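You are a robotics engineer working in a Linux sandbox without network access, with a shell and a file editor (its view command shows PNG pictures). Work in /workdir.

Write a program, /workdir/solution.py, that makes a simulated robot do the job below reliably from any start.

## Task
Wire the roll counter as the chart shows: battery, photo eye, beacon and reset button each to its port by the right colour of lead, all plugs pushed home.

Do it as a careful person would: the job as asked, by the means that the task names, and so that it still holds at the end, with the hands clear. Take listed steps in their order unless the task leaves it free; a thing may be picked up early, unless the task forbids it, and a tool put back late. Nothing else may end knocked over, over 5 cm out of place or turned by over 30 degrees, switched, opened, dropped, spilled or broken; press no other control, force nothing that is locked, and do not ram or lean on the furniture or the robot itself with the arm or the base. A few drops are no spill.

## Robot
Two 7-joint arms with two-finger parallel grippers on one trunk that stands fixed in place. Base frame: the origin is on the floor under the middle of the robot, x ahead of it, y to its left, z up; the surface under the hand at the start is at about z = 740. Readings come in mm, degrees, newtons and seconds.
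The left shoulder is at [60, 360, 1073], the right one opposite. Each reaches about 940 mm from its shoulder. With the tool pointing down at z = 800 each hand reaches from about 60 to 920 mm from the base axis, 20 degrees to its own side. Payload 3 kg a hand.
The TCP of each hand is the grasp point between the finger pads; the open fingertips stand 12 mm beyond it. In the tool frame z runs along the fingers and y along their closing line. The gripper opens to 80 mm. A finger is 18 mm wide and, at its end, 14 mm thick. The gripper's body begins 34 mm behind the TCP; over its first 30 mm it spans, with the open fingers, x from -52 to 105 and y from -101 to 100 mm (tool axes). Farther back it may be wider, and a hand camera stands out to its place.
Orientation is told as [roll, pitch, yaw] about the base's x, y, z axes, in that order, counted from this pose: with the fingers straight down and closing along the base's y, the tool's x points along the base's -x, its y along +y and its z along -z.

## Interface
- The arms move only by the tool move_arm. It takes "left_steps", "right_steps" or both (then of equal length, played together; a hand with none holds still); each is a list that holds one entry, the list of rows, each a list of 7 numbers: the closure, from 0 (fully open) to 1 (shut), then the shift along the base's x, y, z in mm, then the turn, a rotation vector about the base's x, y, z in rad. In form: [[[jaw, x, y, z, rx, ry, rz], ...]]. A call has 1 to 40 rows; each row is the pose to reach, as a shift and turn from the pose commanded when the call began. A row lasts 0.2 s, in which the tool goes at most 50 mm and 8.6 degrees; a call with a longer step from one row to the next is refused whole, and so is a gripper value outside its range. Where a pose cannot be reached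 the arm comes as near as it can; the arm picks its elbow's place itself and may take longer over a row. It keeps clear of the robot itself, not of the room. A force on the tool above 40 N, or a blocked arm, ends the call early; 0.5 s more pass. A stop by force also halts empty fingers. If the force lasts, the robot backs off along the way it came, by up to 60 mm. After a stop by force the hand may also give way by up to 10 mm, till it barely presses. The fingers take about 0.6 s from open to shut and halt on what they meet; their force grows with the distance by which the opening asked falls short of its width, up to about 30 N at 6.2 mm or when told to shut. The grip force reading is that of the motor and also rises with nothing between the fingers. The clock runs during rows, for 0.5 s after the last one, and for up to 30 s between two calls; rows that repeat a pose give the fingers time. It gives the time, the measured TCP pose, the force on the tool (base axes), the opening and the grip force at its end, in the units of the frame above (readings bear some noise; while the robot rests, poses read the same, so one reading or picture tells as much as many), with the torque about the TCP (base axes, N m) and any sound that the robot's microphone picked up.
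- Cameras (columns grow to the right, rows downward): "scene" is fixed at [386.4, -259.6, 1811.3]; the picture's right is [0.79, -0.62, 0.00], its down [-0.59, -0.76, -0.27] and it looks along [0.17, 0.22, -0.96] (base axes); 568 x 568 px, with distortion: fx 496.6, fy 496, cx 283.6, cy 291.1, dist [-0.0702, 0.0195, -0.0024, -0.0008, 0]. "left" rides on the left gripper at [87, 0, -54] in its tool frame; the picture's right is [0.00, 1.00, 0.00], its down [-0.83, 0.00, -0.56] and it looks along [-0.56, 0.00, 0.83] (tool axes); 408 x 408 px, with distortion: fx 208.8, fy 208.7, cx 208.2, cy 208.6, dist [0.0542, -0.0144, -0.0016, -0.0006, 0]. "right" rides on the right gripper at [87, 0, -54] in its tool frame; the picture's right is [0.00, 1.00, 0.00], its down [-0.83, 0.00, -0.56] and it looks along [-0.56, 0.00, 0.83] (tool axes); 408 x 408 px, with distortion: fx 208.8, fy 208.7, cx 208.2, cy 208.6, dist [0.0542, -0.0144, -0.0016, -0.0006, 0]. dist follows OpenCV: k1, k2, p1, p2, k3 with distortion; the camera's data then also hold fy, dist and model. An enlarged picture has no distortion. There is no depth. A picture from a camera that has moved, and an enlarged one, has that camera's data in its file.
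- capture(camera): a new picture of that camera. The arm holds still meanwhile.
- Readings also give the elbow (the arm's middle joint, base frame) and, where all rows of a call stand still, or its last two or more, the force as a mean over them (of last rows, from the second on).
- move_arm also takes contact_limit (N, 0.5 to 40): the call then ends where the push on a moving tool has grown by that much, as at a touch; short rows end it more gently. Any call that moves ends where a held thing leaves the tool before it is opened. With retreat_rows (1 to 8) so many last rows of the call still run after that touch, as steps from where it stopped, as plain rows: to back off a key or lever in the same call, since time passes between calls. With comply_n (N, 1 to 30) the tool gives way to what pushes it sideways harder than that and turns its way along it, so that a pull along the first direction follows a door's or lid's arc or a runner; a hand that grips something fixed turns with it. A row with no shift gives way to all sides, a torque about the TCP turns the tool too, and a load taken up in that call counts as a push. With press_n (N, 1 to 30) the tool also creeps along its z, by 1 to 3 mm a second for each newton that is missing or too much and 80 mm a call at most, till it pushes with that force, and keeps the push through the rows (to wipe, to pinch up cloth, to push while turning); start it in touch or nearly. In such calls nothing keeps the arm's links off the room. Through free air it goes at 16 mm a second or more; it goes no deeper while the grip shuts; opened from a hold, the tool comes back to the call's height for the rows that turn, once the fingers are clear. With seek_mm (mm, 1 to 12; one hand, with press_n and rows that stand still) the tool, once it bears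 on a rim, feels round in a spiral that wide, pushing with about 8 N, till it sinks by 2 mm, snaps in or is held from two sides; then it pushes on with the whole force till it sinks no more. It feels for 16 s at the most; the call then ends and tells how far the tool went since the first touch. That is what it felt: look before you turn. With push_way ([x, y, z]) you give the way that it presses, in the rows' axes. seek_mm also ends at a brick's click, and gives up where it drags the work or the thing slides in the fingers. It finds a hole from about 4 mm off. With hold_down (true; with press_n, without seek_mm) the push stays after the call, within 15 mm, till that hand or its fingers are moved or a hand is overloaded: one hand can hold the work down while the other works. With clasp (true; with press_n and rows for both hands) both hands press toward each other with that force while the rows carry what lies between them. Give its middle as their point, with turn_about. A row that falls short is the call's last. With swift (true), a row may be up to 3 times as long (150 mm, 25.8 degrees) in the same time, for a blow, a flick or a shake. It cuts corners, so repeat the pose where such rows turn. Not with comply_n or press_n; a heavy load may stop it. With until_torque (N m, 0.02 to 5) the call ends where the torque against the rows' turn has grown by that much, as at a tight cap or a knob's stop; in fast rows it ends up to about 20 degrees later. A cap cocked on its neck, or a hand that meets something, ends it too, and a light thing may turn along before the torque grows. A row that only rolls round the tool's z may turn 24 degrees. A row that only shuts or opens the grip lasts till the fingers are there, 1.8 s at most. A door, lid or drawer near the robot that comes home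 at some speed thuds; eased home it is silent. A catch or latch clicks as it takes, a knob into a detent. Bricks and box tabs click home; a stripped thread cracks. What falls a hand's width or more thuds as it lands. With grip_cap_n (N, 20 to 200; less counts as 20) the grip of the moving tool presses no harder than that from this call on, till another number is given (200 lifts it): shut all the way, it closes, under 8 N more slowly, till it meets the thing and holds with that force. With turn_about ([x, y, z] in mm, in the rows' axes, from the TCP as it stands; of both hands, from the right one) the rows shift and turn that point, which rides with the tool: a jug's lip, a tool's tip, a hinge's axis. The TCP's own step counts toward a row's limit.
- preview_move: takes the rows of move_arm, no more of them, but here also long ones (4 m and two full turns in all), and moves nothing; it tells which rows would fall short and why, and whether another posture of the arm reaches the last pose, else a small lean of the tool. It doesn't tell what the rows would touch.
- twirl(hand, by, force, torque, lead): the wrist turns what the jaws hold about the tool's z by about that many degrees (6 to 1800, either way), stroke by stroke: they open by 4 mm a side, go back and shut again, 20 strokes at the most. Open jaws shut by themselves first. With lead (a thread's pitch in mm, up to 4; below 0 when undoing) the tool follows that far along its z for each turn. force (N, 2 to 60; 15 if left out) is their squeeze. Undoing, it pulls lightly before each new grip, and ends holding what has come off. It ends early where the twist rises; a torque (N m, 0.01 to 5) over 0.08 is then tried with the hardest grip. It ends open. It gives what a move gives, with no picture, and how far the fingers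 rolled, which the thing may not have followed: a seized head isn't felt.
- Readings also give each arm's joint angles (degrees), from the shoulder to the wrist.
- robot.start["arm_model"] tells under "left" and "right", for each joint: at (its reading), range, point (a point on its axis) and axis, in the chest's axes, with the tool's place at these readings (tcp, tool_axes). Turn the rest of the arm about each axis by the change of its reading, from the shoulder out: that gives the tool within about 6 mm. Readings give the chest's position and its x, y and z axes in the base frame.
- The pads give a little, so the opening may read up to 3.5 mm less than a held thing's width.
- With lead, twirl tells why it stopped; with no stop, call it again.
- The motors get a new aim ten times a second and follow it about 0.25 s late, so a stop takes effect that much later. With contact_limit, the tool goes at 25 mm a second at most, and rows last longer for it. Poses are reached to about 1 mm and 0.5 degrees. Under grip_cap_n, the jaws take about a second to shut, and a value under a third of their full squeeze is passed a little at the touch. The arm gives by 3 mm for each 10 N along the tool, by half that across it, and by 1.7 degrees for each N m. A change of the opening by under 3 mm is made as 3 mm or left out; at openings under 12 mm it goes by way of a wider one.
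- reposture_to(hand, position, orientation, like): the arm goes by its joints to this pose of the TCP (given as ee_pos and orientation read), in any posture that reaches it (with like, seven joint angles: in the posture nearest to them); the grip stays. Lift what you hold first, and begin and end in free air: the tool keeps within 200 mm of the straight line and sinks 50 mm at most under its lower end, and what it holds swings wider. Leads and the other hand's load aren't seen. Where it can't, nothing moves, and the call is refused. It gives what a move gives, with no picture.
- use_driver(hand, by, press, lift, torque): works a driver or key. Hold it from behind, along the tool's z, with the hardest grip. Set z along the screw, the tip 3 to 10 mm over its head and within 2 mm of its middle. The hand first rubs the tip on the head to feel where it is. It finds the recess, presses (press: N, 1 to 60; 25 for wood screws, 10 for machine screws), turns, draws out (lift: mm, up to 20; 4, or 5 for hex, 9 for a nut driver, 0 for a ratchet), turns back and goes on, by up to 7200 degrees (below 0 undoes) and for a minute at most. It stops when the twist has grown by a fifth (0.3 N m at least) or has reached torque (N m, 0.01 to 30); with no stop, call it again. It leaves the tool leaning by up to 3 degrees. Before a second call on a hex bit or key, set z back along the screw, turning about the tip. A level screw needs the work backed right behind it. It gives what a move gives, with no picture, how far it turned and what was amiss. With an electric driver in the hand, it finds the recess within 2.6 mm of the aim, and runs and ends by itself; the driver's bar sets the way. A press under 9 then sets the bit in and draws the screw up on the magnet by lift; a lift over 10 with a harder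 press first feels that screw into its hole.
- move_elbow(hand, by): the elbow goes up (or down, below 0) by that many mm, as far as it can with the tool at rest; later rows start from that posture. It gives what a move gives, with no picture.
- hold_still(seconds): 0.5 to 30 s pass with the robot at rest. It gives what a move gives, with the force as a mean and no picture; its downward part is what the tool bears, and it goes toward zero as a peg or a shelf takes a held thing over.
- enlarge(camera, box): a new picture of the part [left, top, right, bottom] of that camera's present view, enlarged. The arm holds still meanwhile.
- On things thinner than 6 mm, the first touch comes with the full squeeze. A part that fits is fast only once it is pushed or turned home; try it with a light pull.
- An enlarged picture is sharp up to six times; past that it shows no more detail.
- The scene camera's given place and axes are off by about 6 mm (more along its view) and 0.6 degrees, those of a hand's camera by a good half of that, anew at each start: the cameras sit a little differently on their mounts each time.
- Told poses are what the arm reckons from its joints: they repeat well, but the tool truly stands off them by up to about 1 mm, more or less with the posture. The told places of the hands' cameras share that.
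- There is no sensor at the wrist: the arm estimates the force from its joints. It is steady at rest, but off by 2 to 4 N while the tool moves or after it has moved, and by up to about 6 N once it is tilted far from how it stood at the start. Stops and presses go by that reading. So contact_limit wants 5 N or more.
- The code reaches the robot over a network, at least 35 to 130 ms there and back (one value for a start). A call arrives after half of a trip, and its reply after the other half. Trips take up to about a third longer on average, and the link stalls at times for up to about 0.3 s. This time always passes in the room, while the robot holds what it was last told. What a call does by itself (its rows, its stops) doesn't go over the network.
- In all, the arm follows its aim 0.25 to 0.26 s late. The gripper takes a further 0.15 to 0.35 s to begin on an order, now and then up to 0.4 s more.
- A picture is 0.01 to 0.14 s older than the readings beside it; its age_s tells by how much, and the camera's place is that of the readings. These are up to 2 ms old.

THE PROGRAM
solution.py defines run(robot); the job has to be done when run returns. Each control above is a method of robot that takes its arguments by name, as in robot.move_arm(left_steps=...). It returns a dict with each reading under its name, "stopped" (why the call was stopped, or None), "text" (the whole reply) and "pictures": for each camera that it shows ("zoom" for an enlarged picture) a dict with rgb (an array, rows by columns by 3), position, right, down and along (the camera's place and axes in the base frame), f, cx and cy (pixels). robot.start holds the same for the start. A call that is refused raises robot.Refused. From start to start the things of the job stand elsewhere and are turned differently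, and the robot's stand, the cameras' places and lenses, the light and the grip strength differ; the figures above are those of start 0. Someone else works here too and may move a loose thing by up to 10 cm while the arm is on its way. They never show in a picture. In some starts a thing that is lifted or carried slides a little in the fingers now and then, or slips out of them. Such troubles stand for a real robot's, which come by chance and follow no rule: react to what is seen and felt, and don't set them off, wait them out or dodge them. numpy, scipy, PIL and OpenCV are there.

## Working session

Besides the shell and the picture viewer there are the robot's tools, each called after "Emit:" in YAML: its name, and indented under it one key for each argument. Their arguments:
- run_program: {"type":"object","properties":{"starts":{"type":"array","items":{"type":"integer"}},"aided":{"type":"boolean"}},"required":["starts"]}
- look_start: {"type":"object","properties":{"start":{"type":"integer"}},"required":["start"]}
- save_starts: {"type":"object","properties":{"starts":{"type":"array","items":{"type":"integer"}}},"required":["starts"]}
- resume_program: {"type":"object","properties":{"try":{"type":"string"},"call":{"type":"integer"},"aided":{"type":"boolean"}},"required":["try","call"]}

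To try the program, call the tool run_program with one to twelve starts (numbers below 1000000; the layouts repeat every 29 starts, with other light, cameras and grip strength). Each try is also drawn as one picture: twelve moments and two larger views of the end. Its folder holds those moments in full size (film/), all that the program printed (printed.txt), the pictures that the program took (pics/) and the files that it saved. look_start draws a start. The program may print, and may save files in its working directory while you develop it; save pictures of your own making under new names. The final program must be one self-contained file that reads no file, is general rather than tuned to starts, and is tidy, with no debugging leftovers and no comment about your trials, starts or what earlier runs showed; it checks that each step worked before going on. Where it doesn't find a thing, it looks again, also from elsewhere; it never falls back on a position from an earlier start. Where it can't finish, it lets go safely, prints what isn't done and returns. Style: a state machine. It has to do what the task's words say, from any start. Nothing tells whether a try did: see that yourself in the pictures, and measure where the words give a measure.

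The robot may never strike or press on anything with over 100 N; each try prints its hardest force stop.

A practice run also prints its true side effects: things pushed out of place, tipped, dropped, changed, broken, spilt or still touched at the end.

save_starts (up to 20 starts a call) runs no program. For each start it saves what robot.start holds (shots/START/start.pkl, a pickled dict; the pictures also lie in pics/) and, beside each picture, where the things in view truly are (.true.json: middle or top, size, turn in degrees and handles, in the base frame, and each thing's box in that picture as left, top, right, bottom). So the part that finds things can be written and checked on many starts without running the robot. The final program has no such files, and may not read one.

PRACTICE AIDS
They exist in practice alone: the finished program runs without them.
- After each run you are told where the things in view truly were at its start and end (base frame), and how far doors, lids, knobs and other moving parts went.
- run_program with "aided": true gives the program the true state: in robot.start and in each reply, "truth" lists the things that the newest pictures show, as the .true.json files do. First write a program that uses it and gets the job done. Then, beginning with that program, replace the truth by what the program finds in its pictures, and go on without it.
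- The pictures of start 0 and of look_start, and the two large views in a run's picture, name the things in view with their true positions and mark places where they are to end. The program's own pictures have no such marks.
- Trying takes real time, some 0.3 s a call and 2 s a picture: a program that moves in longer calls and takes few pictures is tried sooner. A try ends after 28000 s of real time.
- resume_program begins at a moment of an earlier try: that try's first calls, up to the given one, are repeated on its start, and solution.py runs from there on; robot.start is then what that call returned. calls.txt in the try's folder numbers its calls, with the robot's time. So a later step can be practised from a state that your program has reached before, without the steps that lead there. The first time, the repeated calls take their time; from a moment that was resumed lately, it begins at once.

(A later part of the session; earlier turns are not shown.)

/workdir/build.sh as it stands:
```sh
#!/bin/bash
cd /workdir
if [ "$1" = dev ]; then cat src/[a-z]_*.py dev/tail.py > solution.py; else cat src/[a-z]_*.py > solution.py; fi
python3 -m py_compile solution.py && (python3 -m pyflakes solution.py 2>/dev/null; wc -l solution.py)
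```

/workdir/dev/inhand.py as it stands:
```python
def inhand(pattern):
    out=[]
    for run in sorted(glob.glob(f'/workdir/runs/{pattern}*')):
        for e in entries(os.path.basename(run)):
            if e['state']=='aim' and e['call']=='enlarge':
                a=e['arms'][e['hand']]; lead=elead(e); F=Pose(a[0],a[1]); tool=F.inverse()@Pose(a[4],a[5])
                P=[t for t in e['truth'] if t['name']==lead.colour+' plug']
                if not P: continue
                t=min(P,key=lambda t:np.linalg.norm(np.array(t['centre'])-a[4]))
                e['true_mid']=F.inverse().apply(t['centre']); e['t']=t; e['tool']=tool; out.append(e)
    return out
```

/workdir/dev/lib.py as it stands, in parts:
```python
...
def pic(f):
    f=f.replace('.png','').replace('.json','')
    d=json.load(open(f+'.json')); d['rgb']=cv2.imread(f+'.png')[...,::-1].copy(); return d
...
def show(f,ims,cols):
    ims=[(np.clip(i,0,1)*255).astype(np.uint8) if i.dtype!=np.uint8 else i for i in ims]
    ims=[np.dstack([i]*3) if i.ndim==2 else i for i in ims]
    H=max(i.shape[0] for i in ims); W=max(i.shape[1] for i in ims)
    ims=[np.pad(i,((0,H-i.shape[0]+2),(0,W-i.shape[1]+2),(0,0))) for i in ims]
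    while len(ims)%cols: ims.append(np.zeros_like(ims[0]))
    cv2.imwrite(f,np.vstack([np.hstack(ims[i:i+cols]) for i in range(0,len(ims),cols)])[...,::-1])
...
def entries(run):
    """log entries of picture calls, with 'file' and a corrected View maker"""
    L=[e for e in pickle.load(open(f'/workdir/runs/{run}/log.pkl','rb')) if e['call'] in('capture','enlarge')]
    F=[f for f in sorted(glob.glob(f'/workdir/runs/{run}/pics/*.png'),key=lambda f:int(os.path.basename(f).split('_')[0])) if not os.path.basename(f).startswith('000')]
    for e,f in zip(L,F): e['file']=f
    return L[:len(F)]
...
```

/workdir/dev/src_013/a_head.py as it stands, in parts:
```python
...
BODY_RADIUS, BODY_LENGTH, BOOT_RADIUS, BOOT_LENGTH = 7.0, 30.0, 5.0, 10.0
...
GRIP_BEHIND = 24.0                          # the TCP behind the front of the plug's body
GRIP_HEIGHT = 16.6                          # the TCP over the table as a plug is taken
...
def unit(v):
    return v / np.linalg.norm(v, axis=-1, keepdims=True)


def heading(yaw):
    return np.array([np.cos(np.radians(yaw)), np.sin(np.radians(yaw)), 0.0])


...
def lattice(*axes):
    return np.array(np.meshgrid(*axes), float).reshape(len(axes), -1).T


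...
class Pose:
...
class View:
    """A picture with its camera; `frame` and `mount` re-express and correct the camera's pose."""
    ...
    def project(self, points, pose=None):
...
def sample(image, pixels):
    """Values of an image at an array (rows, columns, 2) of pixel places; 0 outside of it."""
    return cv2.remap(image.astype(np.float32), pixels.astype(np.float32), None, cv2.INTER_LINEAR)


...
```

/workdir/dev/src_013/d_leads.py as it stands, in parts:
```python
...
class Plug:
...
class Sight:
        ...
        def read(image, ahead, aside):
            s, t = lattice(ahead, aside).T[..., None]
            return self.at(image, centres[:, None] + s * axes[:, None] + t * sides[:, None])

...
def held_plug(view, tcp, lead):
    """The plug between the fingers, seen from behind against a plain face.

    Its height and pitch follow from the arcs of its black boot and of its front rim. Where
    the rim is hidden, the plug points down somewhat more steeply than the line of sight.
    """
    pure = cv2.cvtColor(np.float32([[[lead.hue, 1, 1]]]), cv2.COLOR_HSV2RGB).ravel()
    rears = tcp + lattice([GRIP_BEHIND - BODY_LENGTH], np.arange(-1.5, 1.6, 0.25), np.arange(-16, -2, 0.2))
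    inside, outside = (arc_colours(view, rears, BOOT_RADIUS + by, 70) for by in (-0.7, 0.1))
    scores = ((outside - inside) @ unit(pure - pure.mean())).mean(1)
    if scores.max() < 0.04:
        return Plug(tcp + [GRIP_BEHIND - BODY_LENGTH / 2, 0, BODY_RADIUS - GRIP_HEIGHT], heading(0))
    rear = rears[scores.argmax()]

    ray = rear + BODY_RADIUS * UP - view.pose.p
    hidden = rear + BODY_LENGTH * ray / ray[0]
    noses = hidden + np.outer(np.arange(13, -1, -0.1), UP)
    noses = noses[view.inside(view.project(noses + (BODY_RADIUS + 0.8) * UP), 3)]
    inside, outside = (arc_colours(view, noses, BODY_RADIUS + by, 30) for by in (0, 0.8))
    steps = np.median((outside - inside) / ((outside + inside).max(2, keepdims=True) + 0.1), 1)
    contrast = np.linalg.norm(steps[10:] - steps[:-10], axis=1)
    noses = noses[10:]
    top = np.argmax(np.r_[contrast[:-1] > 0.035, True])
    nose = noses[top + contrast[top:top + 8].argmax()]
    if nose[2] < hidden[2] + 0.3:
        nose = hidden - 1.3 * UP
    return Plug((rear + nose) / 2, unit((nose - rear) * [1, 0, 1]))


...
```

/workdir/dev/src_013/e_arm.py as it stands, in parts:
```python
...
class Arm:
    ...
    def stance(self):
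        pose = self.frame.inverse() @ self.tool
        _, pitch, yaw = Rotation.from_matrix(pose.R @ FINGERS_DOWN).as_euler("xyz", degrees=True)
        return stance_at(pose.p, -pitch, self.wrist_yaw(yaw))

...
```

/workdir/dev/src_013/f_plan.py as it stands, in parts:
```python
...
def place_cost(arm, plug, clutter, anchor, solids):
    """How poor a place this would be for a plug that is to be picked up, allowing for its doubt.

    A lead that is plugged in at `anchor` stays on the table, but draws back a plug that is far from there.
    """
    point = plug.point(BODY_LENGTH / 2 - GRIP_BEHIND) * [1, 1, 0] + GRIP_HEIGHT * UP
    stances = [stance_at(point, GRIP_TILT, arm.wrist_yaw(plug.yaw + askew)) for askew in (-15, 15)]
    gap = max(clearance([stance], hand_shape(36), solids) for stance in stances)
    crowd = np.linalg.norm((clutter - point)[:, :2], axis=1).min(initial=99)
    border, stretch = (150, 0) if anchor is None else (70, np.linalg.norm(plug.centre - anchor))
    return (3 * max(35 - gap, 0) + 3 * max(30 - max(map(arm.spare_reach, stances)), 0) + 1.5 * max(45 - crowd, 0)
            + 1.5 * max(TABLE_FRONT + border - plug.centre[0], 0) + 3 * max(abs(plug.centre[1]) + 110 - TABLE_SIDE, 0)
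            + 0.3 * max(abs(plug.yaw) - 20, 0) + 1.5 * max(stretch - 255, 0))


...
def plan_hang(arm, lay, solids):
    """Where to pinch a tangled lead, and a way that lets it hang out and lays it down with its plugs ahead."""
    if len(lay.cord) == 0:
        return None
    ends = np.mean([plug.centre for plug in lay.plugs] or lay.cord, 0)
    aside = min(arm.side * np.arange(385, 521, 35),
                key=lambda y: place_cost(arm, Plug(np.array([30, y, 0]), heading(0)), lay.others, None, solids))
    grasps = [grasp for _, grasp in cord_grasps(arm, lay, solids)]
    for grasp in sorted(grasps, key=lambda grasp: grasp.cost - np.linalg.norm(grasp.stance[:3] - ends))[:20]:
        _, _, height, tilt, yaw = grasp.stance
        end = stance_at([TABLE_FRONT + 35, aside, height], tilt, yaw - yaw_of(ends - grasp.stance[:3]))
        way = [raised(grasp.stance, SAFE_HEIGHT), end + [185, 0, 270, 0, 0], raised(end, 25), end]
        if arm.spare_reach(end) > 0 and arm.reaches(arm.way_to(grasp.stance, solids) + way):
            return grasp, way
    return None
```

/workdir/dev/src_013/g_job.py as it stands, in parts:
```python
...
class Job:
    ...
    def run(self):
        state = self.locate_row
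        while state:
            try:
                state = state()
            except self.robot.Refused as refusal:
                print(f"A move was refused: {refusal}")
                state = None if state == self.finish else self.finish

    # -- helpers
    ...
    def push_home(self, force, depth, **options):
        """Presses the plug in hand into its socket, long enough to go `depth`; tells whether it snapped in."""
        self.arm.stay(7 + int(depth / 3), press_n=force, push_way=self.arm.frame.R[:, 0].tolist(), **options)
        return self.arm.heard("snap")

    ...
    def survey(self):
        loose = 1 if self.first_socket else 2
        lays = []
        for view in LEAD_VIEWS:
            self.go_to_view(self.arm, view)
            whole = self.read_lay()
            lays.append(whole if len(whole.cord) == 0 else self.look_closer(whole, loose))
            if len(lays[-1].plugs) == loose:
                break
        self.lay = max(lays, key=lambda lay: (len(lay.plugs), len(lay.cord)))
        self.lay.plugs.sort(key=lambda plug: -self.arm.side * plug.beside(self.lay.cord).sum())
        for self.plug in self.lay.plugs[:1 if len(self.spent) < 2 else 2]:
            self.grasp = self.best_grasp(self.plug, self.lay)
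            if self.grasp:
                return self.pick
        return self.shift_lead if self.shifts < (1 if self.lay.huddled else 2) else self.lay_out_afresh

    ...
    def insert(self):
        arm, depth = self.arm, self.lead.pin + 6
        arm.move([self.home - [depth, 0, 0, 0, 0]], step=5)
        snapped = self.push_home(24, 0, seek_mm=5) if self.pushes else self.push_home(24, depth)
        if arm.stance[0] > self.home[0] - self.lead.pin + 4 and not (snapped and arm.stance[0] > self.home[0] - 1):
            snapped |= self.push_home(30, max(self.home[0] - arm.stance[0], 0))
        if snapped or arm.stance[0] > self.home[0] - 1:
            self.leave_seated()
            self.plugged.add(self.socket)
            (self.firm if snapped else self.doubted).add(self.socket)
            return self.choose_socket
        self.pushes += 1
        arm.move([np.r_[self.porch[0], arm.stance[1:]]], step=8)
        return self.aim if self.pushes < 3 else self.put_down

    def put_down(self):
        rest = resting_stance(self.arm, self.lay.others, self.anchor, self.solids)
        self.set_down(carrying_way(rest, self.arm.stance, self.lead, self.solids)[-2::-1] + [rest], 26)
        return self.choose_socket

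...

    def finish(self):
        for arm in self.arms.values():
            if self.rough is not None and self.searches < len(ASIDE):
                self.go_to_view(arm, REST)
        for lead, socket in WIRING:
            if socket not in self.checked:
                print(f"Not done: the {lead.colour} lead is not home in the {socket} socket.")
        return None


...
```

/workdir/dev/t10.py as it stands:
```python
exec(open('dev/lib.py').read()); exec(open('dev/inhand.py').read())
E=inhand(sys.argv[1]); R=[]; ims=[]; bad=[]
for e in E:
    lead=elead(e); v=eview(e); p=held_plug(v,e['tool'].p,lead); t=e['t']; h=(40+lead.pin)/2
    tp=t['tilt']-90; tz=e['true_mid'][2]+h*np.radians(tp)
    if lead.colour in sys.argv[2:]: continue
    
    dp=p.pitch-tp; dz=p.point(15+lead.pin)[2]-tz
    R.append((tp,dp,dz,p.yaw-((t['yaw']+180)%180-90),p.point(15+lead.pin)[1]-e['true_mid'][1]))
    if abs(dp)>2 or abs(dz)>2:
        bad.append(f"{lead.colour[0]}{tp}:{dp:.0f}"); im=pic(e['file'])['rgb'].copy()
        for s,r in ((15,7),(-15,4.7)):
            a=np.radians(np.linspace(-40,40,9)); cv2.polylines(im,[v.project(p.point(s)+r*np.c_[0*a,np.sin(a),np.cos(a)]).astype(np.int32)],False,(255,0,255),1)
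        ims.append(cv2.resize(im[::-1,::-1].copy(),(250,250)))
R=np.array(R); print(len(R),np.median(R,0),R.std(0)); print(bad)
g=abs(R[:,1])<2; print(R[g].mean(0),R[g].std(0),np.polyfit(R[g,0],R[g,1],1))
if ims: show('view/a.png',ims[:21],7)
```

View /workdir/view/a.png

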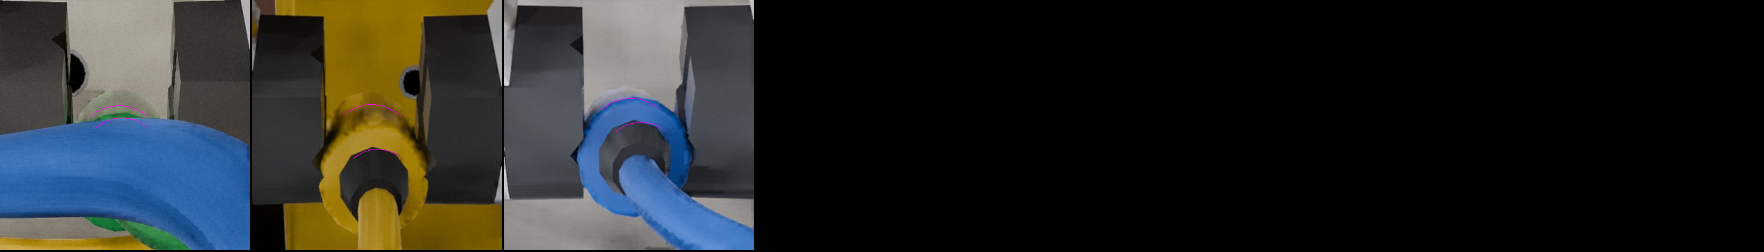

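```bash
cd /workdir && python3 - <<'EOF'
def rep(a,b):
    global s
    assert s.count(a)==1,(s.count(a),a)
    s=s.replace(a,b)
s=open('src/d_leads.py').read()
rep('''    scores = ((outside - inside) @ unit(pure - pure.mean())).mean(1)
''','''    scores = (outside @ unit(pure - pure.mean()) - np.ptp(inside, axis=2)).mean(1)
''')
open('src/d_leads.py','w').write(s)
s=open('src/f_plan.py').read()
rep("1.5 * max(45 - crowd, 0)","3.5 * max(42 - crowd, 0)")
rep('''    for grasp in sorted(grasps, key=lambda grasp: grasp.cost - np.linalg.norm(grasp.stance[:3] - ends))[:20]:
''','''    grasps.sort(key=lambda grasp: grasp.cost + abs(np.linalg.norm(grasp.stance[:3] - ends) - 140))
    for grasp in grasps[:20]:
''')
rep('''    """Where to pinch a tangled lead, and a way that lets it hang out and lays it down with its plugs ahead."""
''','''    """Where to pinch a tangled lead, and a way that lets it hang out and lays it down with its plugs ahead.

    It is held a little off its middle, so that the plugs come to lie one behind the other.
    """
''')
rep("end + [185, 0, 270, 0, 0]","end + [185, 0, 290, 0, 0]")
open('src/f_plan.py','w').write(s)
s=open('src/g_job.py').read()
rep("self.shifts < (1 if self.lay.huddled else 2)","self.shifts < 2")
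rep('''        if arm.stance[0] > self.home[0] - self.lead.pin + 4 and not (snapped and arm.stance[0] > self.home[0] - 1):
            snapped |= self.push_home(30, max(self.home[0] - arm.stance[0], 0))
''','''        reached = self.home[0] - self.lead.pin + 3
        while reached + 1 < arm.stance[0] < self.home[0] + (-1 if snapped else 3):
            reached = arm.stance[0]
            snapped |= self.push_home(30, max(self.home[0] - reached, 0))
''')
rep('''                state = None if state == self.finish else self.finish
''','''                state = {self.give_up: self.finish, self.finish: None}.get(state, self.give_up)
''')
rep('''    def finish(self):''','''    def give_up(self):
        if self.arm and self.arm.opening == 0:
            self.put_down()
        return self.finish

    def finish(self):''')
open('src/g_job.py','w').write(s)
EOF
python3 dev/t10.py 013; python3 dev/t10.py 012; grep -h "leaves\|left the\|slip\|slid\|thud" runs/01[0-3]*/log.txt | sed "s/  */ /g" | cut -c1-260 | head -5
python3 - <<'EOF'
exec(open('/workdir/dev/lib.py').read())
ims=[];seen=set()
for run in sorted(glob.glob('/workdir/runs/01[0-3]_*'))[::-1]:
    run=os.path.basename(run); k=int(run[9:])%29
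    if k in seen: continue
    seen.add(k); L=entries(run); E=[e for e in L if e['state']=='calibrate_hands']; last=L[-1]; row=[]
    for e,h,ys in ((E[2],'left',(100,0)),(E[5],'right',(0,-100))):
        a=last['arms'][h]; v=View(pic(e['file']),Pose(a[0],a[1]),Pose(a[2],a[3]))
        y,z=np.meshgrid(np.arange(*ys,-.8),np.arange(74,32,-.8)); row.append(sample(v.rgb,v.project(np.dstack([0*y,y,z]))))
    a=last['arms']['left']; v=View(pic(f'/workdir/runs/{run}/pics/000_scene.png'),Pose(a[0],a[1]))
    y,t=np.meshgrid(np.linspace(225,-225,250),np.linspace(1,0,130)); ch=sample(v.rgb,v.project(np.dstack([195+t*105,y,45+t*295])))
    ims.append(np.vstack([ch,np.hstack(row)]))
print(len(seen)); show('/workdir/view/a.png',ims,6)
EOF
```

```text
101 [ 0.   -0.19  0.    0.    0.32] [2.32 1.58 1.66 0.6  0.68]
['g14:-14', 'g5:-5', 'g-7:-2', 'y0:-2', 'b-4:-2']
[ 0.65 -0.18  0.01 -0.18  0.37] [1.66 0.58 0.62 0.56 0.68] [ 0.06 -0.22]
108 [ 0.   -0.2  -0.26  0.    0.4 ] [1.48 0.54 0.57 0.55 1.01]
['b0:-2']
[ 0.5  -0.16 -0.29 -0.13  0.43] [1.48 0.51 0.57 0.55 1.  ] [-0.04 -0.14]
29
```

View /workdir/view/a.png

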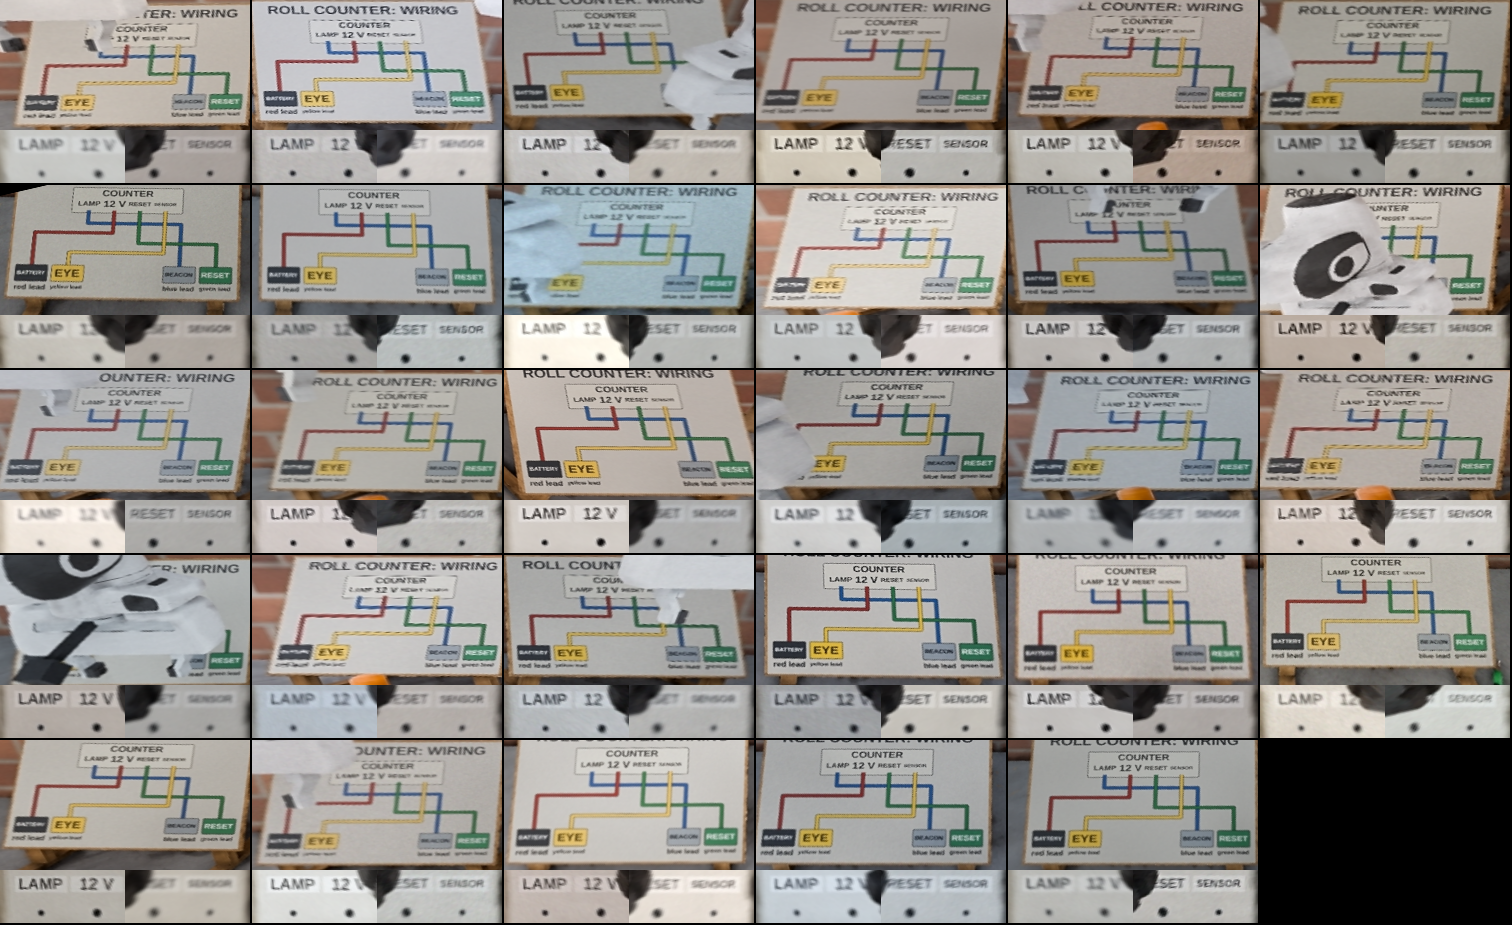

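```bash
cd /workdir && python3 dev/t10.py 013_start106
```

```text
11 [1.   0.   0.1  0.   0.86] [4.18 4.19 4.47 0.96 0.29]
['g14:-14', 'g5:-5']
[ 1.11  0.07  0.43 -0.11  0.96] [2.02 0.52 0.46 0.87 0.29] [-0.05  0.13]
```

View /workdir/view/a.png

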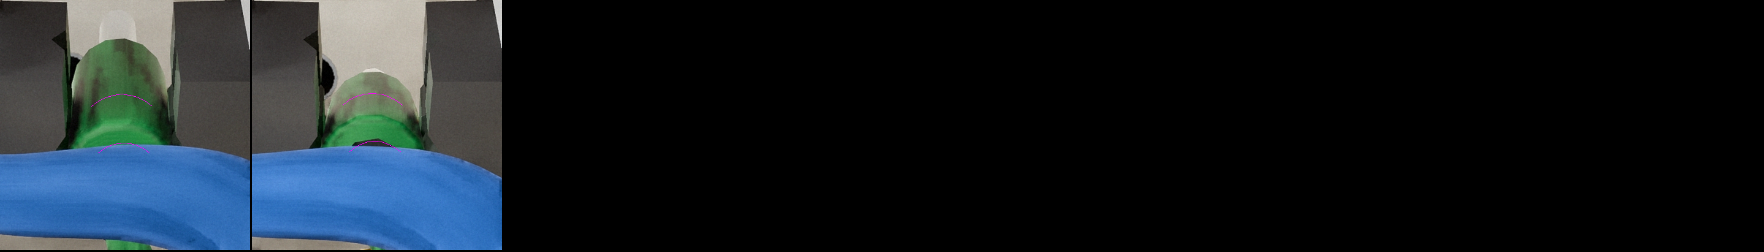

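```bash
cd /workdir && python3 - <<'EOF'
def rep(a,b):
    global s
    assert s.count(a)==1,(s.count(a),a)
    s=s.replace(a,b)
s=open('src/d_leads.py').read()
rep('''    rears = tcp + lattice([GRIP_BEHIND - BODY_LENGTH], np.arange(-1.5, 1.6, 0.25), np.arange(-16, -2, 0.2))
''','''    usual = tcp + [GRIP_BEHIND - BODY_LENGTH, 0, BODY_RADIUS - GRIP_HEIGHT]
    rears = usual + lattice([0], np.arange(-1.5, 1.6, 0.25), np.arange(-6, 8, 0.2))
''')
rep('''    if scores.max() < 0.04:
        return Plug(tcp + [GRIP_BEHIND - BODY_LENGTH / 2, 0, BODY_RADIUS - GRIP_HEIGHT], heading(0))
    rear = rears[scores.argmax()]
''','''    rear = rears[scores.argmax()] if scores.max() > 0.04 else usual
''')
open('src/d_leads.py','w').write(s)
EOF
python3 dev/t10.py 013; ./build.sh dev
```

```text
101 [ 0.   -0.19  0.    0.    0.32] [2.32 0.67 0.69 0.6  0.67]
['g-7:-2', 'y0:-2', 'b-4:-2']
[ 0.83 -0.2  -0.01 -0.19  0.37] [2.17 0.58 0.62 0.58 0.67] [ 0.   -0.21]
1355 solution.py
```

Emit:
run_program:
  starts: [100,101,103,112,113,115,116,122,131,135,145,151]
  aided: true

```text
start 100: the program ran to its end; ended at 414 s after 291 calls; force stops 0; side effects: none; picture: runs/014_start100/film.png
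truly, at the start (base frame, mm): blue lead middle [621.0, -461.0, 743.0]; blue plug middle [710.0, -383.0, 747.0], turned -59.0 degrees; blue plug middle [732.0, -421.0, 747.0], turned -59.0 degrees; red lead middle [619.0, 426.0, 743.0]; red plug middle [730.0, 396.0, 747.0], turned -116.0 degrees; red plug middle [711.0, 356.0, 747.0], turned -116.0 degrees; green lead middle [778.0, -225.0, 743.0]; green plug middle [904.0, -213.0, 747.0], turned -116.0 degrees; green plug middle [885.0, -253.0, 747.0], turned -116.0 degrees; yellow lead middle [756.0, 357.0, 747.0]; yellow plug middle [873.0, 365.0, 747.0], turned -97.0 degrees; yellow plug middle [868.0, 322.0, 747.0], turned -97.0 degrees
truly, at the end (base frame, mm): blue lead middle [611.0, 13.0, 769.0]; blue plug middle [697.0, -93.0, 780.0], turned -90.0 degrees; blue plug middle [697.0, 118.0, 780.0], turned -90.0 degrees; red lead middle [616.0, 169.0, 765.0]; red plug middle [695.0, 73.0, 780.0], turned -90.0 degrees; red plug middle [695.0, 275.0, 780.0], turned -89.0 degrees; green lead middle [614.0, -69.0, 766.0]; green plug middle [705.0, -175.0, 780.0], turned -90.0 degrees; green plug middle [705.0, 28.0, 780.0], turned -90.0 degrees; yellow lead middle [601.0, 97.0, 769.0]; yellow plug middle [697.0, -17.0, 780.0], turned -90.0 degrees; yellow plug middle [697.0, 193.0, 780.0], turned -90.0 degrees
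sDsDsHspci spci sDspci spspci spci spci sDspci spci vvvvvvvv 8 t 414.1

start 101: the program ran to its end; ended at 372 s after 266 calls; force stops 0; side effects: none; picture: runs/014_start101/film.png
truly, at the start (base frame, mm): blue lead middle [616.0, -457.0, 743.0]; blue plug middle [728.0, -494.0, 747.0], turned -119.0 degrees; blue plug middle [707.0, -532.0, 747.0], turned -119.0 degrees; red lead middle [596.0, 190.0, 743.0]; red plug middle [693.0, 254.0, 747.0], turned -68.0 degrees; red plug middle [710.0, 213.0, 747.0], turned -68.0 degrees; green lead middle [783.0, -447.0, 743.0]; green plug middle [885.0, -380.0, 747.0], turned -67.0 degrees; green plug middle [902.0, -421.0, 747.0], turned -67.0 degrees; yellow lead middle [761.0, 264.0, 743.0]; yellow plug middle [868.0, 224.0, 747.0], turned -115.0 degrees; yellow plug middle [850.0, 184.0, 747.0], turned -115.0 degrees
truly, at the end (base frame, mm): blue lead middle [611.0, -137.0, 768.0]; blue plug middle [697.0, -243.0, 780.0], turned -90.0 degrees; blue plug middle [697.0, -32.0, 780.0], turned -90.0 degrees; red lead middle [614.0, 20.0, 766.0]; red plug middle [695.0, -77.0, 780.0], turned -90.0 degrees; red plug middle [695.0, 125.0, 780.0], turned -90.0 degrees; green lead middle [608.0, -230.0, 774.0]; green plug middle [705.0, -325.0, 780.0], turned -90.0 degrees; green plug middle [705.0, -122.0, 780.0], turned -90.0 degrees; yellow lead middle [600.0, -52.0, 767.0]; yellow plug middle [697.0, -167.0, 780.0], turned -90.0 degrees; yellow plug middle [697.0, 43.0, 780.0], turned -90.0 degrees
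sDspci spci sDspci sDspci sDspci spci spci spci vvvvvvvv 8 t 371.6

start 103: the program ran to its end; ended at 459 s after 315 calls; force stops 0; side effects: none; picture: runs/014_start103/film.png
truly, at the start (base frame, mm): blue lead middle [591.0, -362.0, 743.0]; blue plug middle [703.0, -325.0, 747.0], turned -83.0 degrees; blue plug middle [709.0, -369.0, 747.0], turned -83.0 degrees; red lead middle [720.0, 389.0, 743.0]; red plug middle [834.0, 410.0, 747.0], turned -89.0 degrees; red plug middle [833.0, 366.0, 747.0], turned -90.0 degrees; green lead middle [697.0, -287.0, 743.0]; green plug middle [805.0, -229.0, 747.0], turned -65.0 degrees; green plug middle [824.0, -269.0, 747.0], turned -65.0 degrees; yellow lead middle [680.0, 408.0, 745.0]; yellow plug middle [759.0, 499.0, 747.0], turned -51.0 degrees; yellow plug middle [785.0, 458.0, 747.0], turned -52.0 degrees
truly, at the end (base frame, mm): blue lead middle [612.0, 13.0, 766.0]; blue plug middle [697.0, -93.0, 780.0], turned -90.0 degrees; blue plug middle [697.0, 118.0, 780.0], turned -90.0 degrees; red lead middle [614.0, 173.0, 762.0]; red plug middle [695.0, 73.0, 780.0], turned -90.0 degrees; red plug middle [695.0, 275.0, 780.0], turned -90.0 degrees; green lead middle [610.0, -74.0, 770.0]; green plug middle [705.0, -175.0, 780.0], turned -90.0 degrees; green plug middle [705.0, 28.0, 780.0], turned -90.0 degrees; yellow lead middle [613.0, 88.0, 766.0]; yellow plug middle [697.0, 193.0, 780.0], turned 90.0 degrees; yellow plug middle [697.0, -17.0, 780.0], turned 89.0 degrees
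sDspci spci sDsDspci sDspci sDspci spsDspci sDspcii spci vvvvvvvv 8 t 458.8

start 112: the program ran to its end; ended at 344 s after 254 calls; force stops 0; side effects: none; picture: runs/014_start112/film.png
truly, at the start (base frame, mm): blue lead middle [637.0, -393.0, 743.0]; blue plug middle [747.0, -351.0, 747.0], turned -79.0 degrees; blue plug middle [755.0, -394.0, 747.0], turned -79.0 degrees; red lead middle [744.0, 395.0, 743.0]; red plug middle [859.0, 377.0, 747.0], turned -110.0 degrees; red plug middle [844.0, 336.0, 747.0], turned -110.0 degrees; green lead middle [698.0, -341.0, 744.0]; green plug middle [781.0, -249.0, 747.0], turned -53.0 degrees; green plug middle [812.0, -283.0, 747.0], turned -54.0 degrees; yellow lead middle [678.0, 515.0, 743.0]; yellow plug middle [795.0, 498.0, 747.0], turned -109.0 degrees; yellow plug middle [780.0, 456.0, 747.0], turned -109.0 degrees
truly, at the end (base frame, mm): blue lead middle [607.0, 13.0, 770.0]; blue plug middle [697.0, -93.0, 780.0], turned -90.0 degrees; blue plug middle [697.0, 118.0, 780.0], turned -90.0 degrees; red lead middle [615.0, 170.0, 765.0]; red plug middle [695.0, 73.0, 780.0], turned -90.0 degrees; red plug middle [695.0, 275.0, 780.0], turned -90.0 degrees; green lead middle [612.0, -72.0, 766.0]; green plug middle [705.0, -175.0, 780.0], turned -90.0 degrees; green plug middle [705.0, 28.0, 780.0], turned -90.0 degrees; yellow lead middle [601.0, 98.0, 768.0]; yellow plug middle [697.0, -17.0, 780.0], turned -90.0 degrees; yellow plug middle [697.0, 193.0, 780.0], turned -90.0 degrees
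sDspci sDspci spci spci sDspci spci spci spci vvvvvvvv 8 t 343.7

start 113: the program ran to its end; ended at 390 s after 278 calls; force stops 0; side effects: none; picture: runs/014_start113/film.png
truly, at the start (base frame, mm): blue lead middle [603.0, -496.0, 743.0]; blue plug middle [715.0, -460.0, 747.0], turned -83.0 degrees; blue plug middle [720.0, -503.0, 747.0], turned -83.0 degrees; red lead middle [768.0, 200.0, 792.0]; red plug middle [829.0, 266.0, 747.0], turned -57.0 degrees; red plug middle [853.0, 229.0, 747.0], turned -57.0 degrees; green lead middle [559.0, -307.0, 743.0]; green plug middle [678.0, -347.0, 747.0], turned -119.0 degrees; green plug middle [657.0, -386.0, 747.0], turned -119.0 degrees; yellow lead middle [658.0, 298.0, 743.0]; yellow plug middle [748.0, 375.0, 747.0], turned -60.0 degrees; yellow plug middle [770.0, 337.0, 747.0], turned -60.0 degrees
truly, at the end (base frame, mm): blue lead middle [618.0, -80.0, 765.0]; blue plug middle [697.0, -192.0, 780.0], turned -91.0 degrees; blue plug middle [697.0, 17.0, 780.0], turned -90.0 degrees; red lead middle [633.0, 59.0, 766.0]; red plug middle [695.0, 175.0, 780.0], turned -89.0 degrees; red plug middle [695.0, -27.0, 779.0], turned -90.0 degrees; green lead middle [608.0, -173.0, 768.0]; green plug middle [705.0, -275.0, 780.0], turned -90.0 degrees; green plug middle [705.0, -72.0, 780.0], turned -90.0 degrees; yellow lead middle [615.0, -12.0, 763.0]; yellow plug middle [697.0, -117.0, 780.0], turned -90.0 degrees; yellow plug middle [697.0, 93.0, 780.0], turned -89.0 degrees
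sDsDspci sDspci spci sDspci spci sDspci spci spci vvvvvvvv 8 t 389.7

start 115: the program ran to its end; ended at 373 s after 260 calls; force stops 0; side effects: none; picture: runs/014_start115/film.png
truly, at the start (base frame, mm): blue lead middle [622.0, -495.0, 743.0]; blue plug middle [739.0, -476.0, 747.0], turned -92.0 degrees; blue plug middle [737.0, -520.0, 747.0], turned -92.0 degrees; red lead middle [573.0, 238.0, 743.0]; red plug middle [673.0, 295.0, 747.0], turned -71.0 degrees; red plug middle [687.0, 253.0, 747.0], turned -71.0 degrees; green lead middle [806.0, -314.0, 743.0]; green plug middle [924.0, -284.0, 747.0], turned -116.0 degrees; green plug middle [905.0, -324.0, 747.0], turned -116.0 degrees; yellow lead middle [623.0, 452.0, 743.0]; yellow plug middle [733.0, 410.0, 747.0], turned -121.0 degrees; yellow plug middle [711.0, 372.0, 747.0], turned -121.0 degrees
truly, at the end (base frame, mm): blue lead middle [612.0, -87.0, 768.0]; blue plug middle [697.0, -193.0, 780.0], turned -90.0 degrees; blue plug middle [697.0, 17.0, 780.0], turned -90.0 degrees; red lead middle [614.0, 69.0, 765.0]; red plug middle [695.0, -27.0, 780.0], turned -90.0 degrees; red plug middle [695.0, 175.0, 780.0], turned -90.0 degrees; green lead middle [615.0, -168.0, 765.0]; green plug middle [705.0, -275.0, 780.0], turned -90.0 degrees; green plug middle [705.0, -72.0, 780.0], turned -90.0 degrees; yellow lead middle [601.0, -3.0, 767.0]; yellow plug middle [697.0, -117.0, 780.0], turned -90.0 degrees; yellow plug middle [697.0, 93.0, 780.0], turned -90.0 degrees
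spci sDspci spci sDspci spci spci sDspspci spci vvvvvvvv 8 t 372.5

start 116: the program ran to its end; ended at 375 s after 263 calls; force stops 0; side effects: none; picture: runs/014_start116/film.png
truly, at the start (base frame, mm): blue lead middle [622.0, -419.0, 743.0]; blue plug middle [739.0, -404.0, 747.0], turned -94.0 degrees; blue plug middle [736.0, -448.0, 747.0], turned -94.0 degrees; red lead middle [738.0, 290.0, 744.0]; red plug middle [848.0, 299.0, 747.0], turned -85.0 degrees; red plug middle [852.0, 256.0, 747.0], turned -85.0 degrees; green lead middle [719.0, -290.0, 743.0]; green plug middle [845.0, -308.0, 747.0], turned -112.0 degrees; green plug middle [828.0, -348.0, 747.0], turned -112.0 degrees; yellow lead middle [775.0, 331.0, 743.0]; yellow plug middle [876.0, 393.0, 747.0], turned -69.0 degrees; yellow plug middle [891.0, 352.0, 747.0], turned -69.0 degrees
truly, at the end (base frame, mm): blue lead middle [612.0, -36.0, 767.0]; blue plug middle [697.0, -142.0, 780.0], turned -91.0 degrees; blue plug middle [697.0, 68.0, 780.0], turned -90.0 degrees; red lead middle [615.0, 124.0, 761.0]; red plug middle [695.0, 23.0, 780.0], turned -90.0 degrees; red plug middle [695.0, 225.0, 780.0], turned -90.0 degrees; green lead middle [613.0, -121.0, 764.0]; green plug middle [705.0, -225.0, 780.0], turned -90.0 degrees; green plug middle [705.0, -22.0, 780.0], turned -90.0 degrees; yellow lead middle [611.0, 39.0, 767.0]; yellow plug middle [697.0, -67.0, 780.0], turned -90.0 degrees; yellow plug middle [697.0, 143.0, 780.0], turned -90.0 degrees
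sDsDspci sDspci spci spci spci spci spspci spci vvvvvvvv 8 t 374.5

start 122: the program ran to its end; ended at 399 s after 288 calls; force stops 0; side effects: none; picture: runs/014_start122/film.png
truly, at the start (base frame, mm): blue lead middle [781.0, -413.0, 743.0]; blue plug middle [890.0, -367.0, 747.0], turned -78.0 degrees; blue plug middle [899.0, -410.0, 747.0], turned -78.0 degrees; red lead middle [831.0, 286.0, 744.0]; red plug middle [917.0, 342.0, 747.0], turned -69.0 degrees; red plug middle [933.0, 301.0, 747.0], turned -69.0 degrees; green lead middle [690.0, -302.0, 743.0]; green plug middle [814.0, -282.0, 747.0], turned -91.0 degrees; green plug middle [814.0, -326.0, 747.0], turned -91.0 degrees; yellow lead middle [737.0, 439.0, 743.0]; yellow plug middle [823.0, 521.0, 747.0], turned -57.0 degrees; yellow plug middle [847.0, 484.0, 747.0], turned -57.0 degrees
truly, at the end (base frame, mm): blue lead middle [613.0, 13.0, 773.0]; blue plug middle [697.0, -93.0, 780.0], turned -90.0 degrees; blue plug middle [697.0, 117.0, 780.0], turned -90.0 degrees; red lead middle [606.0, 159.0, 767.0]; red plug middle [695.0, 73.0, 780.0], turned -90.0 degrees; red plug middle [695.0, 275.0, 780.0], turned -89.0 degrees; green lead middle [612.0, -72.0, 766.0]; green plug middle [705.0, -175.0, 780.0], turned -90.0 degrees; green plug middle [705.0, 27.0, 780.0], turned -90.0 degrees; yellow lead middle [607.0, 95.0, 777.0]; yellow plug middle [697.0, -17.0, 780.0], turned -91.0 degrees; yellow plug middle [697.0, 193.0, 780.0], turned -89.0 degrees
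sDsDspci spci sDspci sDspci spci sDspci spci spci vvvvvvvv 8 t 399.3

start 131: the program ran to its end; ended at 461 s after 326 calls; force stops 0; side effects: none; picture: runs/014_start131/film.png
truly, at the start (base frame, mm): blue lead middle [770.0, -466.0, 744.0]; blue plug middle [889.0, -449.0, 747.0], turned -93.0 degrees; blue plug middle [882.0, -492.0, 747.0], turned -91.0 degrees; red lead middle [593.0, 277.0, 743.0]; red plug middle [703.0, 241.0, 747.0], turned -119.0 degrees; red plug middle [682.0, 203.0, 747.0], turned -119.0 degrees; green lead middle [749.0, -427.0, 744.0]; green plug middle [860.0, -365.0, 747.0], turned -70.0 degrees; green plug middle [873.0, -407.0, 747.0], turned -71.0 degrees; yellow lead middle [802.0, 222.0, 743.0]; yellow plug middle [884.0, 304.0, 747.0], turned -54.0 degrees; yellow plug middle [910.0, 269.0, 747.0], turned -54.0 degrees
truly, at the end (base frame, mm): blue lead middle [610.0, -138.0, 770.0]; blue plug middle [697.0, -243.0, 780.0], turned -90.0 degrees; blue plug middle [697.0, -33.0, 780.0], turned -90.0 degrees; red lead middle [614.0, 23.0, 761.0]; red plug middle [695.0, -77.0, 780.0], turned -90.0 degrees; red plug middle [695.0, 125.0, 780.0], turned -90.0 degrees; green lead middle [617.0, -220.0, 768.0]; green plug middle [705.0, -122.0, 780.0], turned 90.0 degrees; green plug middle [705.0, -325.0, 780.0], turned 90.0 degrees; yellow lead middle [607.0, -60.0, 770.0]; yellow plug middle [697.0, -167.0, 780.0], turned -90.0 degrees; yellow plug middle [697.0, 43.0, 780.0], turned -90.0 degrees
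spci spci sDspci sDspci spci spci sDsDsHsDsDsHsDspci spci vvvvvvvv 8 t 460.8

start 135: the program ran to its end; ended at 424 s after 306 calls; force stops 0; side effects: none; picture: runs/014_start135/film.png
truly, at the start (base frame, mm): blue lead middle [764.0, -320.0, 743.0]; blue plug middle [865.0, -259.0, 747.0], turned -70.0 degrees; blue plug middle [880.0, -300.0, 747.0], turned -70.0 degrees; red lead middle [777.0, 318.0, 743.0]; red plug middle [893.0, 314.0, 747.0], turned -103.0 degrees; red plug middle [883.0, 271.0, 747.0], turned -103.0 degrees; green lead middle [684.0, -393.0, 744.0]; green plug middle [781.0, -314.0, 747.0], turned -56.0 degrees; green plug middle [799.0, -347.0, 747.0], turned -59.0 degrees; yellow lead middle [709.0, 454.0, 743.0]; yellow plug middle [825.0, 474.0, 747.0], turned -91.0 degrees; yellow plug middle [824.0, 430.0, 747.0], turned -91.0 degrees
truly, at the end (base frame, mm): blue lead middle [609.0, -38.0, 771.0]; blue plug middle [697.0, -143.0, 780.0], turned -90.0 degrees; blue plug middle [697.0, 67.0, 780.0], turned -90.0 degrees; red lead middle [614.0, 123.0, 761.0]; red plug middle [695.0, 23.0, 780.0], turned -91.0 degrees; red plug middle [695.0, 225.0, 780.0], turned -89.0 degrees; green lead middle [611.0, -125.0, 772.0]; green plug middle [705.0, -23.0, 780.0], turned 90.0 degrees; green plug middle [705.0, -225.0, 780.0], turned 90.0 degrees; yellow lead middle [611.0, 39.0, 767.0]; yellow plug middle [697.0, -67.0, 780.0], turned -91.0 degrees; yellow plug middle [697.0, 143.0, 780.0], turned -89.0 degrees
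spci sDspci spci spspci sDspci spcii sDsDsHsDspci spcii vvvvvvvv 8 t 424.2

start 145: the program ran to its end; ended at 337 s after 241 calls; force stops 0; side effects: none; picture: runs/014_start145/film.png
truly, at the start (base frame, mm): blue lead middle [622.0, -419.0, 743.0]; blue plug middle [739.0, -404.0, 747.0], turned -94.0 degrees; blue plug middle [736.0, -448.0, 747.0], turned -94.0 degrees; red lead middle [738.0, 289.0, 744.0]; red plug middle [848.0, 299.0, 747.0], turned -85.0 degrees; red plug middle [852.0, 255.0, 747.0], turned -85.0 degrees; green lead middle [719.0, -290.0, 743.0]; green plug middle [845.0, -308.0, 747.0], turned -112.0 degrees; green plug middle [828.0, -349.0, 747.0], turned -112.0 degrees; yellow lead middle [775.0, 331.0, 743.0]; yellow plug middle [876.0, 392.0, 747.0], turned -69.0 degrees; yellow plug middle [891.0, 351.0, 747.0], turned -69.0 degrees
truly, at the end (base frame, mm): blue lead middle [610.0, -37.0, 769.0]; blue plug middle [697.0, -143.0, 780.0], turned -90.0 degrees; blue plug middle [697.0, 67.0, 780.0], turned -90.0 degrees; red lead middle [614.0, 124.0, 761.0]; red plug middle [695.0, 23.0, 780.0], turned -90.0 degrees; red plug middle [695.0, 225.0, 780.0], turned -90.0 degrees; green lead middle [613.0, -121.0, 765.0]; green plug middle [705.0, -225.0, 780.0], turned -90.0 degrees; green plug middle [705.0, -22.0, 780.0], turned -90.0 degrees; yellow lead middle [611.0, 39.0, 767.0]; yellow plug middle [697.0, -67.0, 780.0], turned -90.0 degrees; yellow plug middle [697.0, 143.0, 780.0], turned -89.0 degrees
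sDsDspci spci spci spci spci spci spci spci vvvvvvvv 8 t 337.0

start 151: the program ran to its end; ended at 406 s after 277 calls; force stops 0; side effects: none; picture: runs/014_start151/film.png
truly, at the start (base frame, mm): blue lead middle [781.0, -413.0, 743.0]; blue plug middle [890.0, -367.0, 747.0], turned -78.0 degrees; blue plug middle [899.0, -410.0, 747.0], turned -78.0 degrees; red lead middle [831.0, 286.0, 744.0]; red plug middle [917.0, 342.0, 747.0], turned -69.0 degrees; red plug middle [933.0, 301.0, 747.0], turned -69.0 degrees; green lead middle [690.0, -302.0, 743.0]; green plug middle [814.0, -282.0, 747.0], turned -91.0 degrees; green plug middle [814.0, -326.0, 747.0], turned -91.0 degrees; yellow lead middle [737.0, 439.0, 743.0]; yellow plug middle [823.0, 521.0, 747.0], turned -57.0 degrees; yellow plug middle [847.0, 484.0, 747.0], turned -57.0 degrees
truly, at the end (base frame, mm): blue lead middle [612.0, 13.0, 773.0]; blue plug middle [697.0, -93.0, 780.0], turned -90.0 degrees; blue plug middle [697.0, 117.0, 780.0], turned -90.0 degrees; red lead middle [611.0, 158.0, 770.0]; red plug middle [695.0, 73.0, 780.0], turned -90.0 degrees; red plug middle [695.0, 275.0, 780.0], turned -90.0 degrees; green lead middle [609.0, -73.0, 769.0]; green plug middle [705.0, -175.0, 780.0], turned -90.0 degrees; green plug middle [705.0, 28.0, 780.0], turned -90.0 degrees; yellow lead middle [605.0, 92.0, 778.0]; yellow plug middle [697.0, -17.0, 780.0], turned -91.0 degrees; yellow plug middle [697.0, 193.0, 780.0], turned -90.0 degrees
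sDsDspci spci sDspci sDspci spci sDspci spci spci vvvvvvvv 8 t 405.6
```

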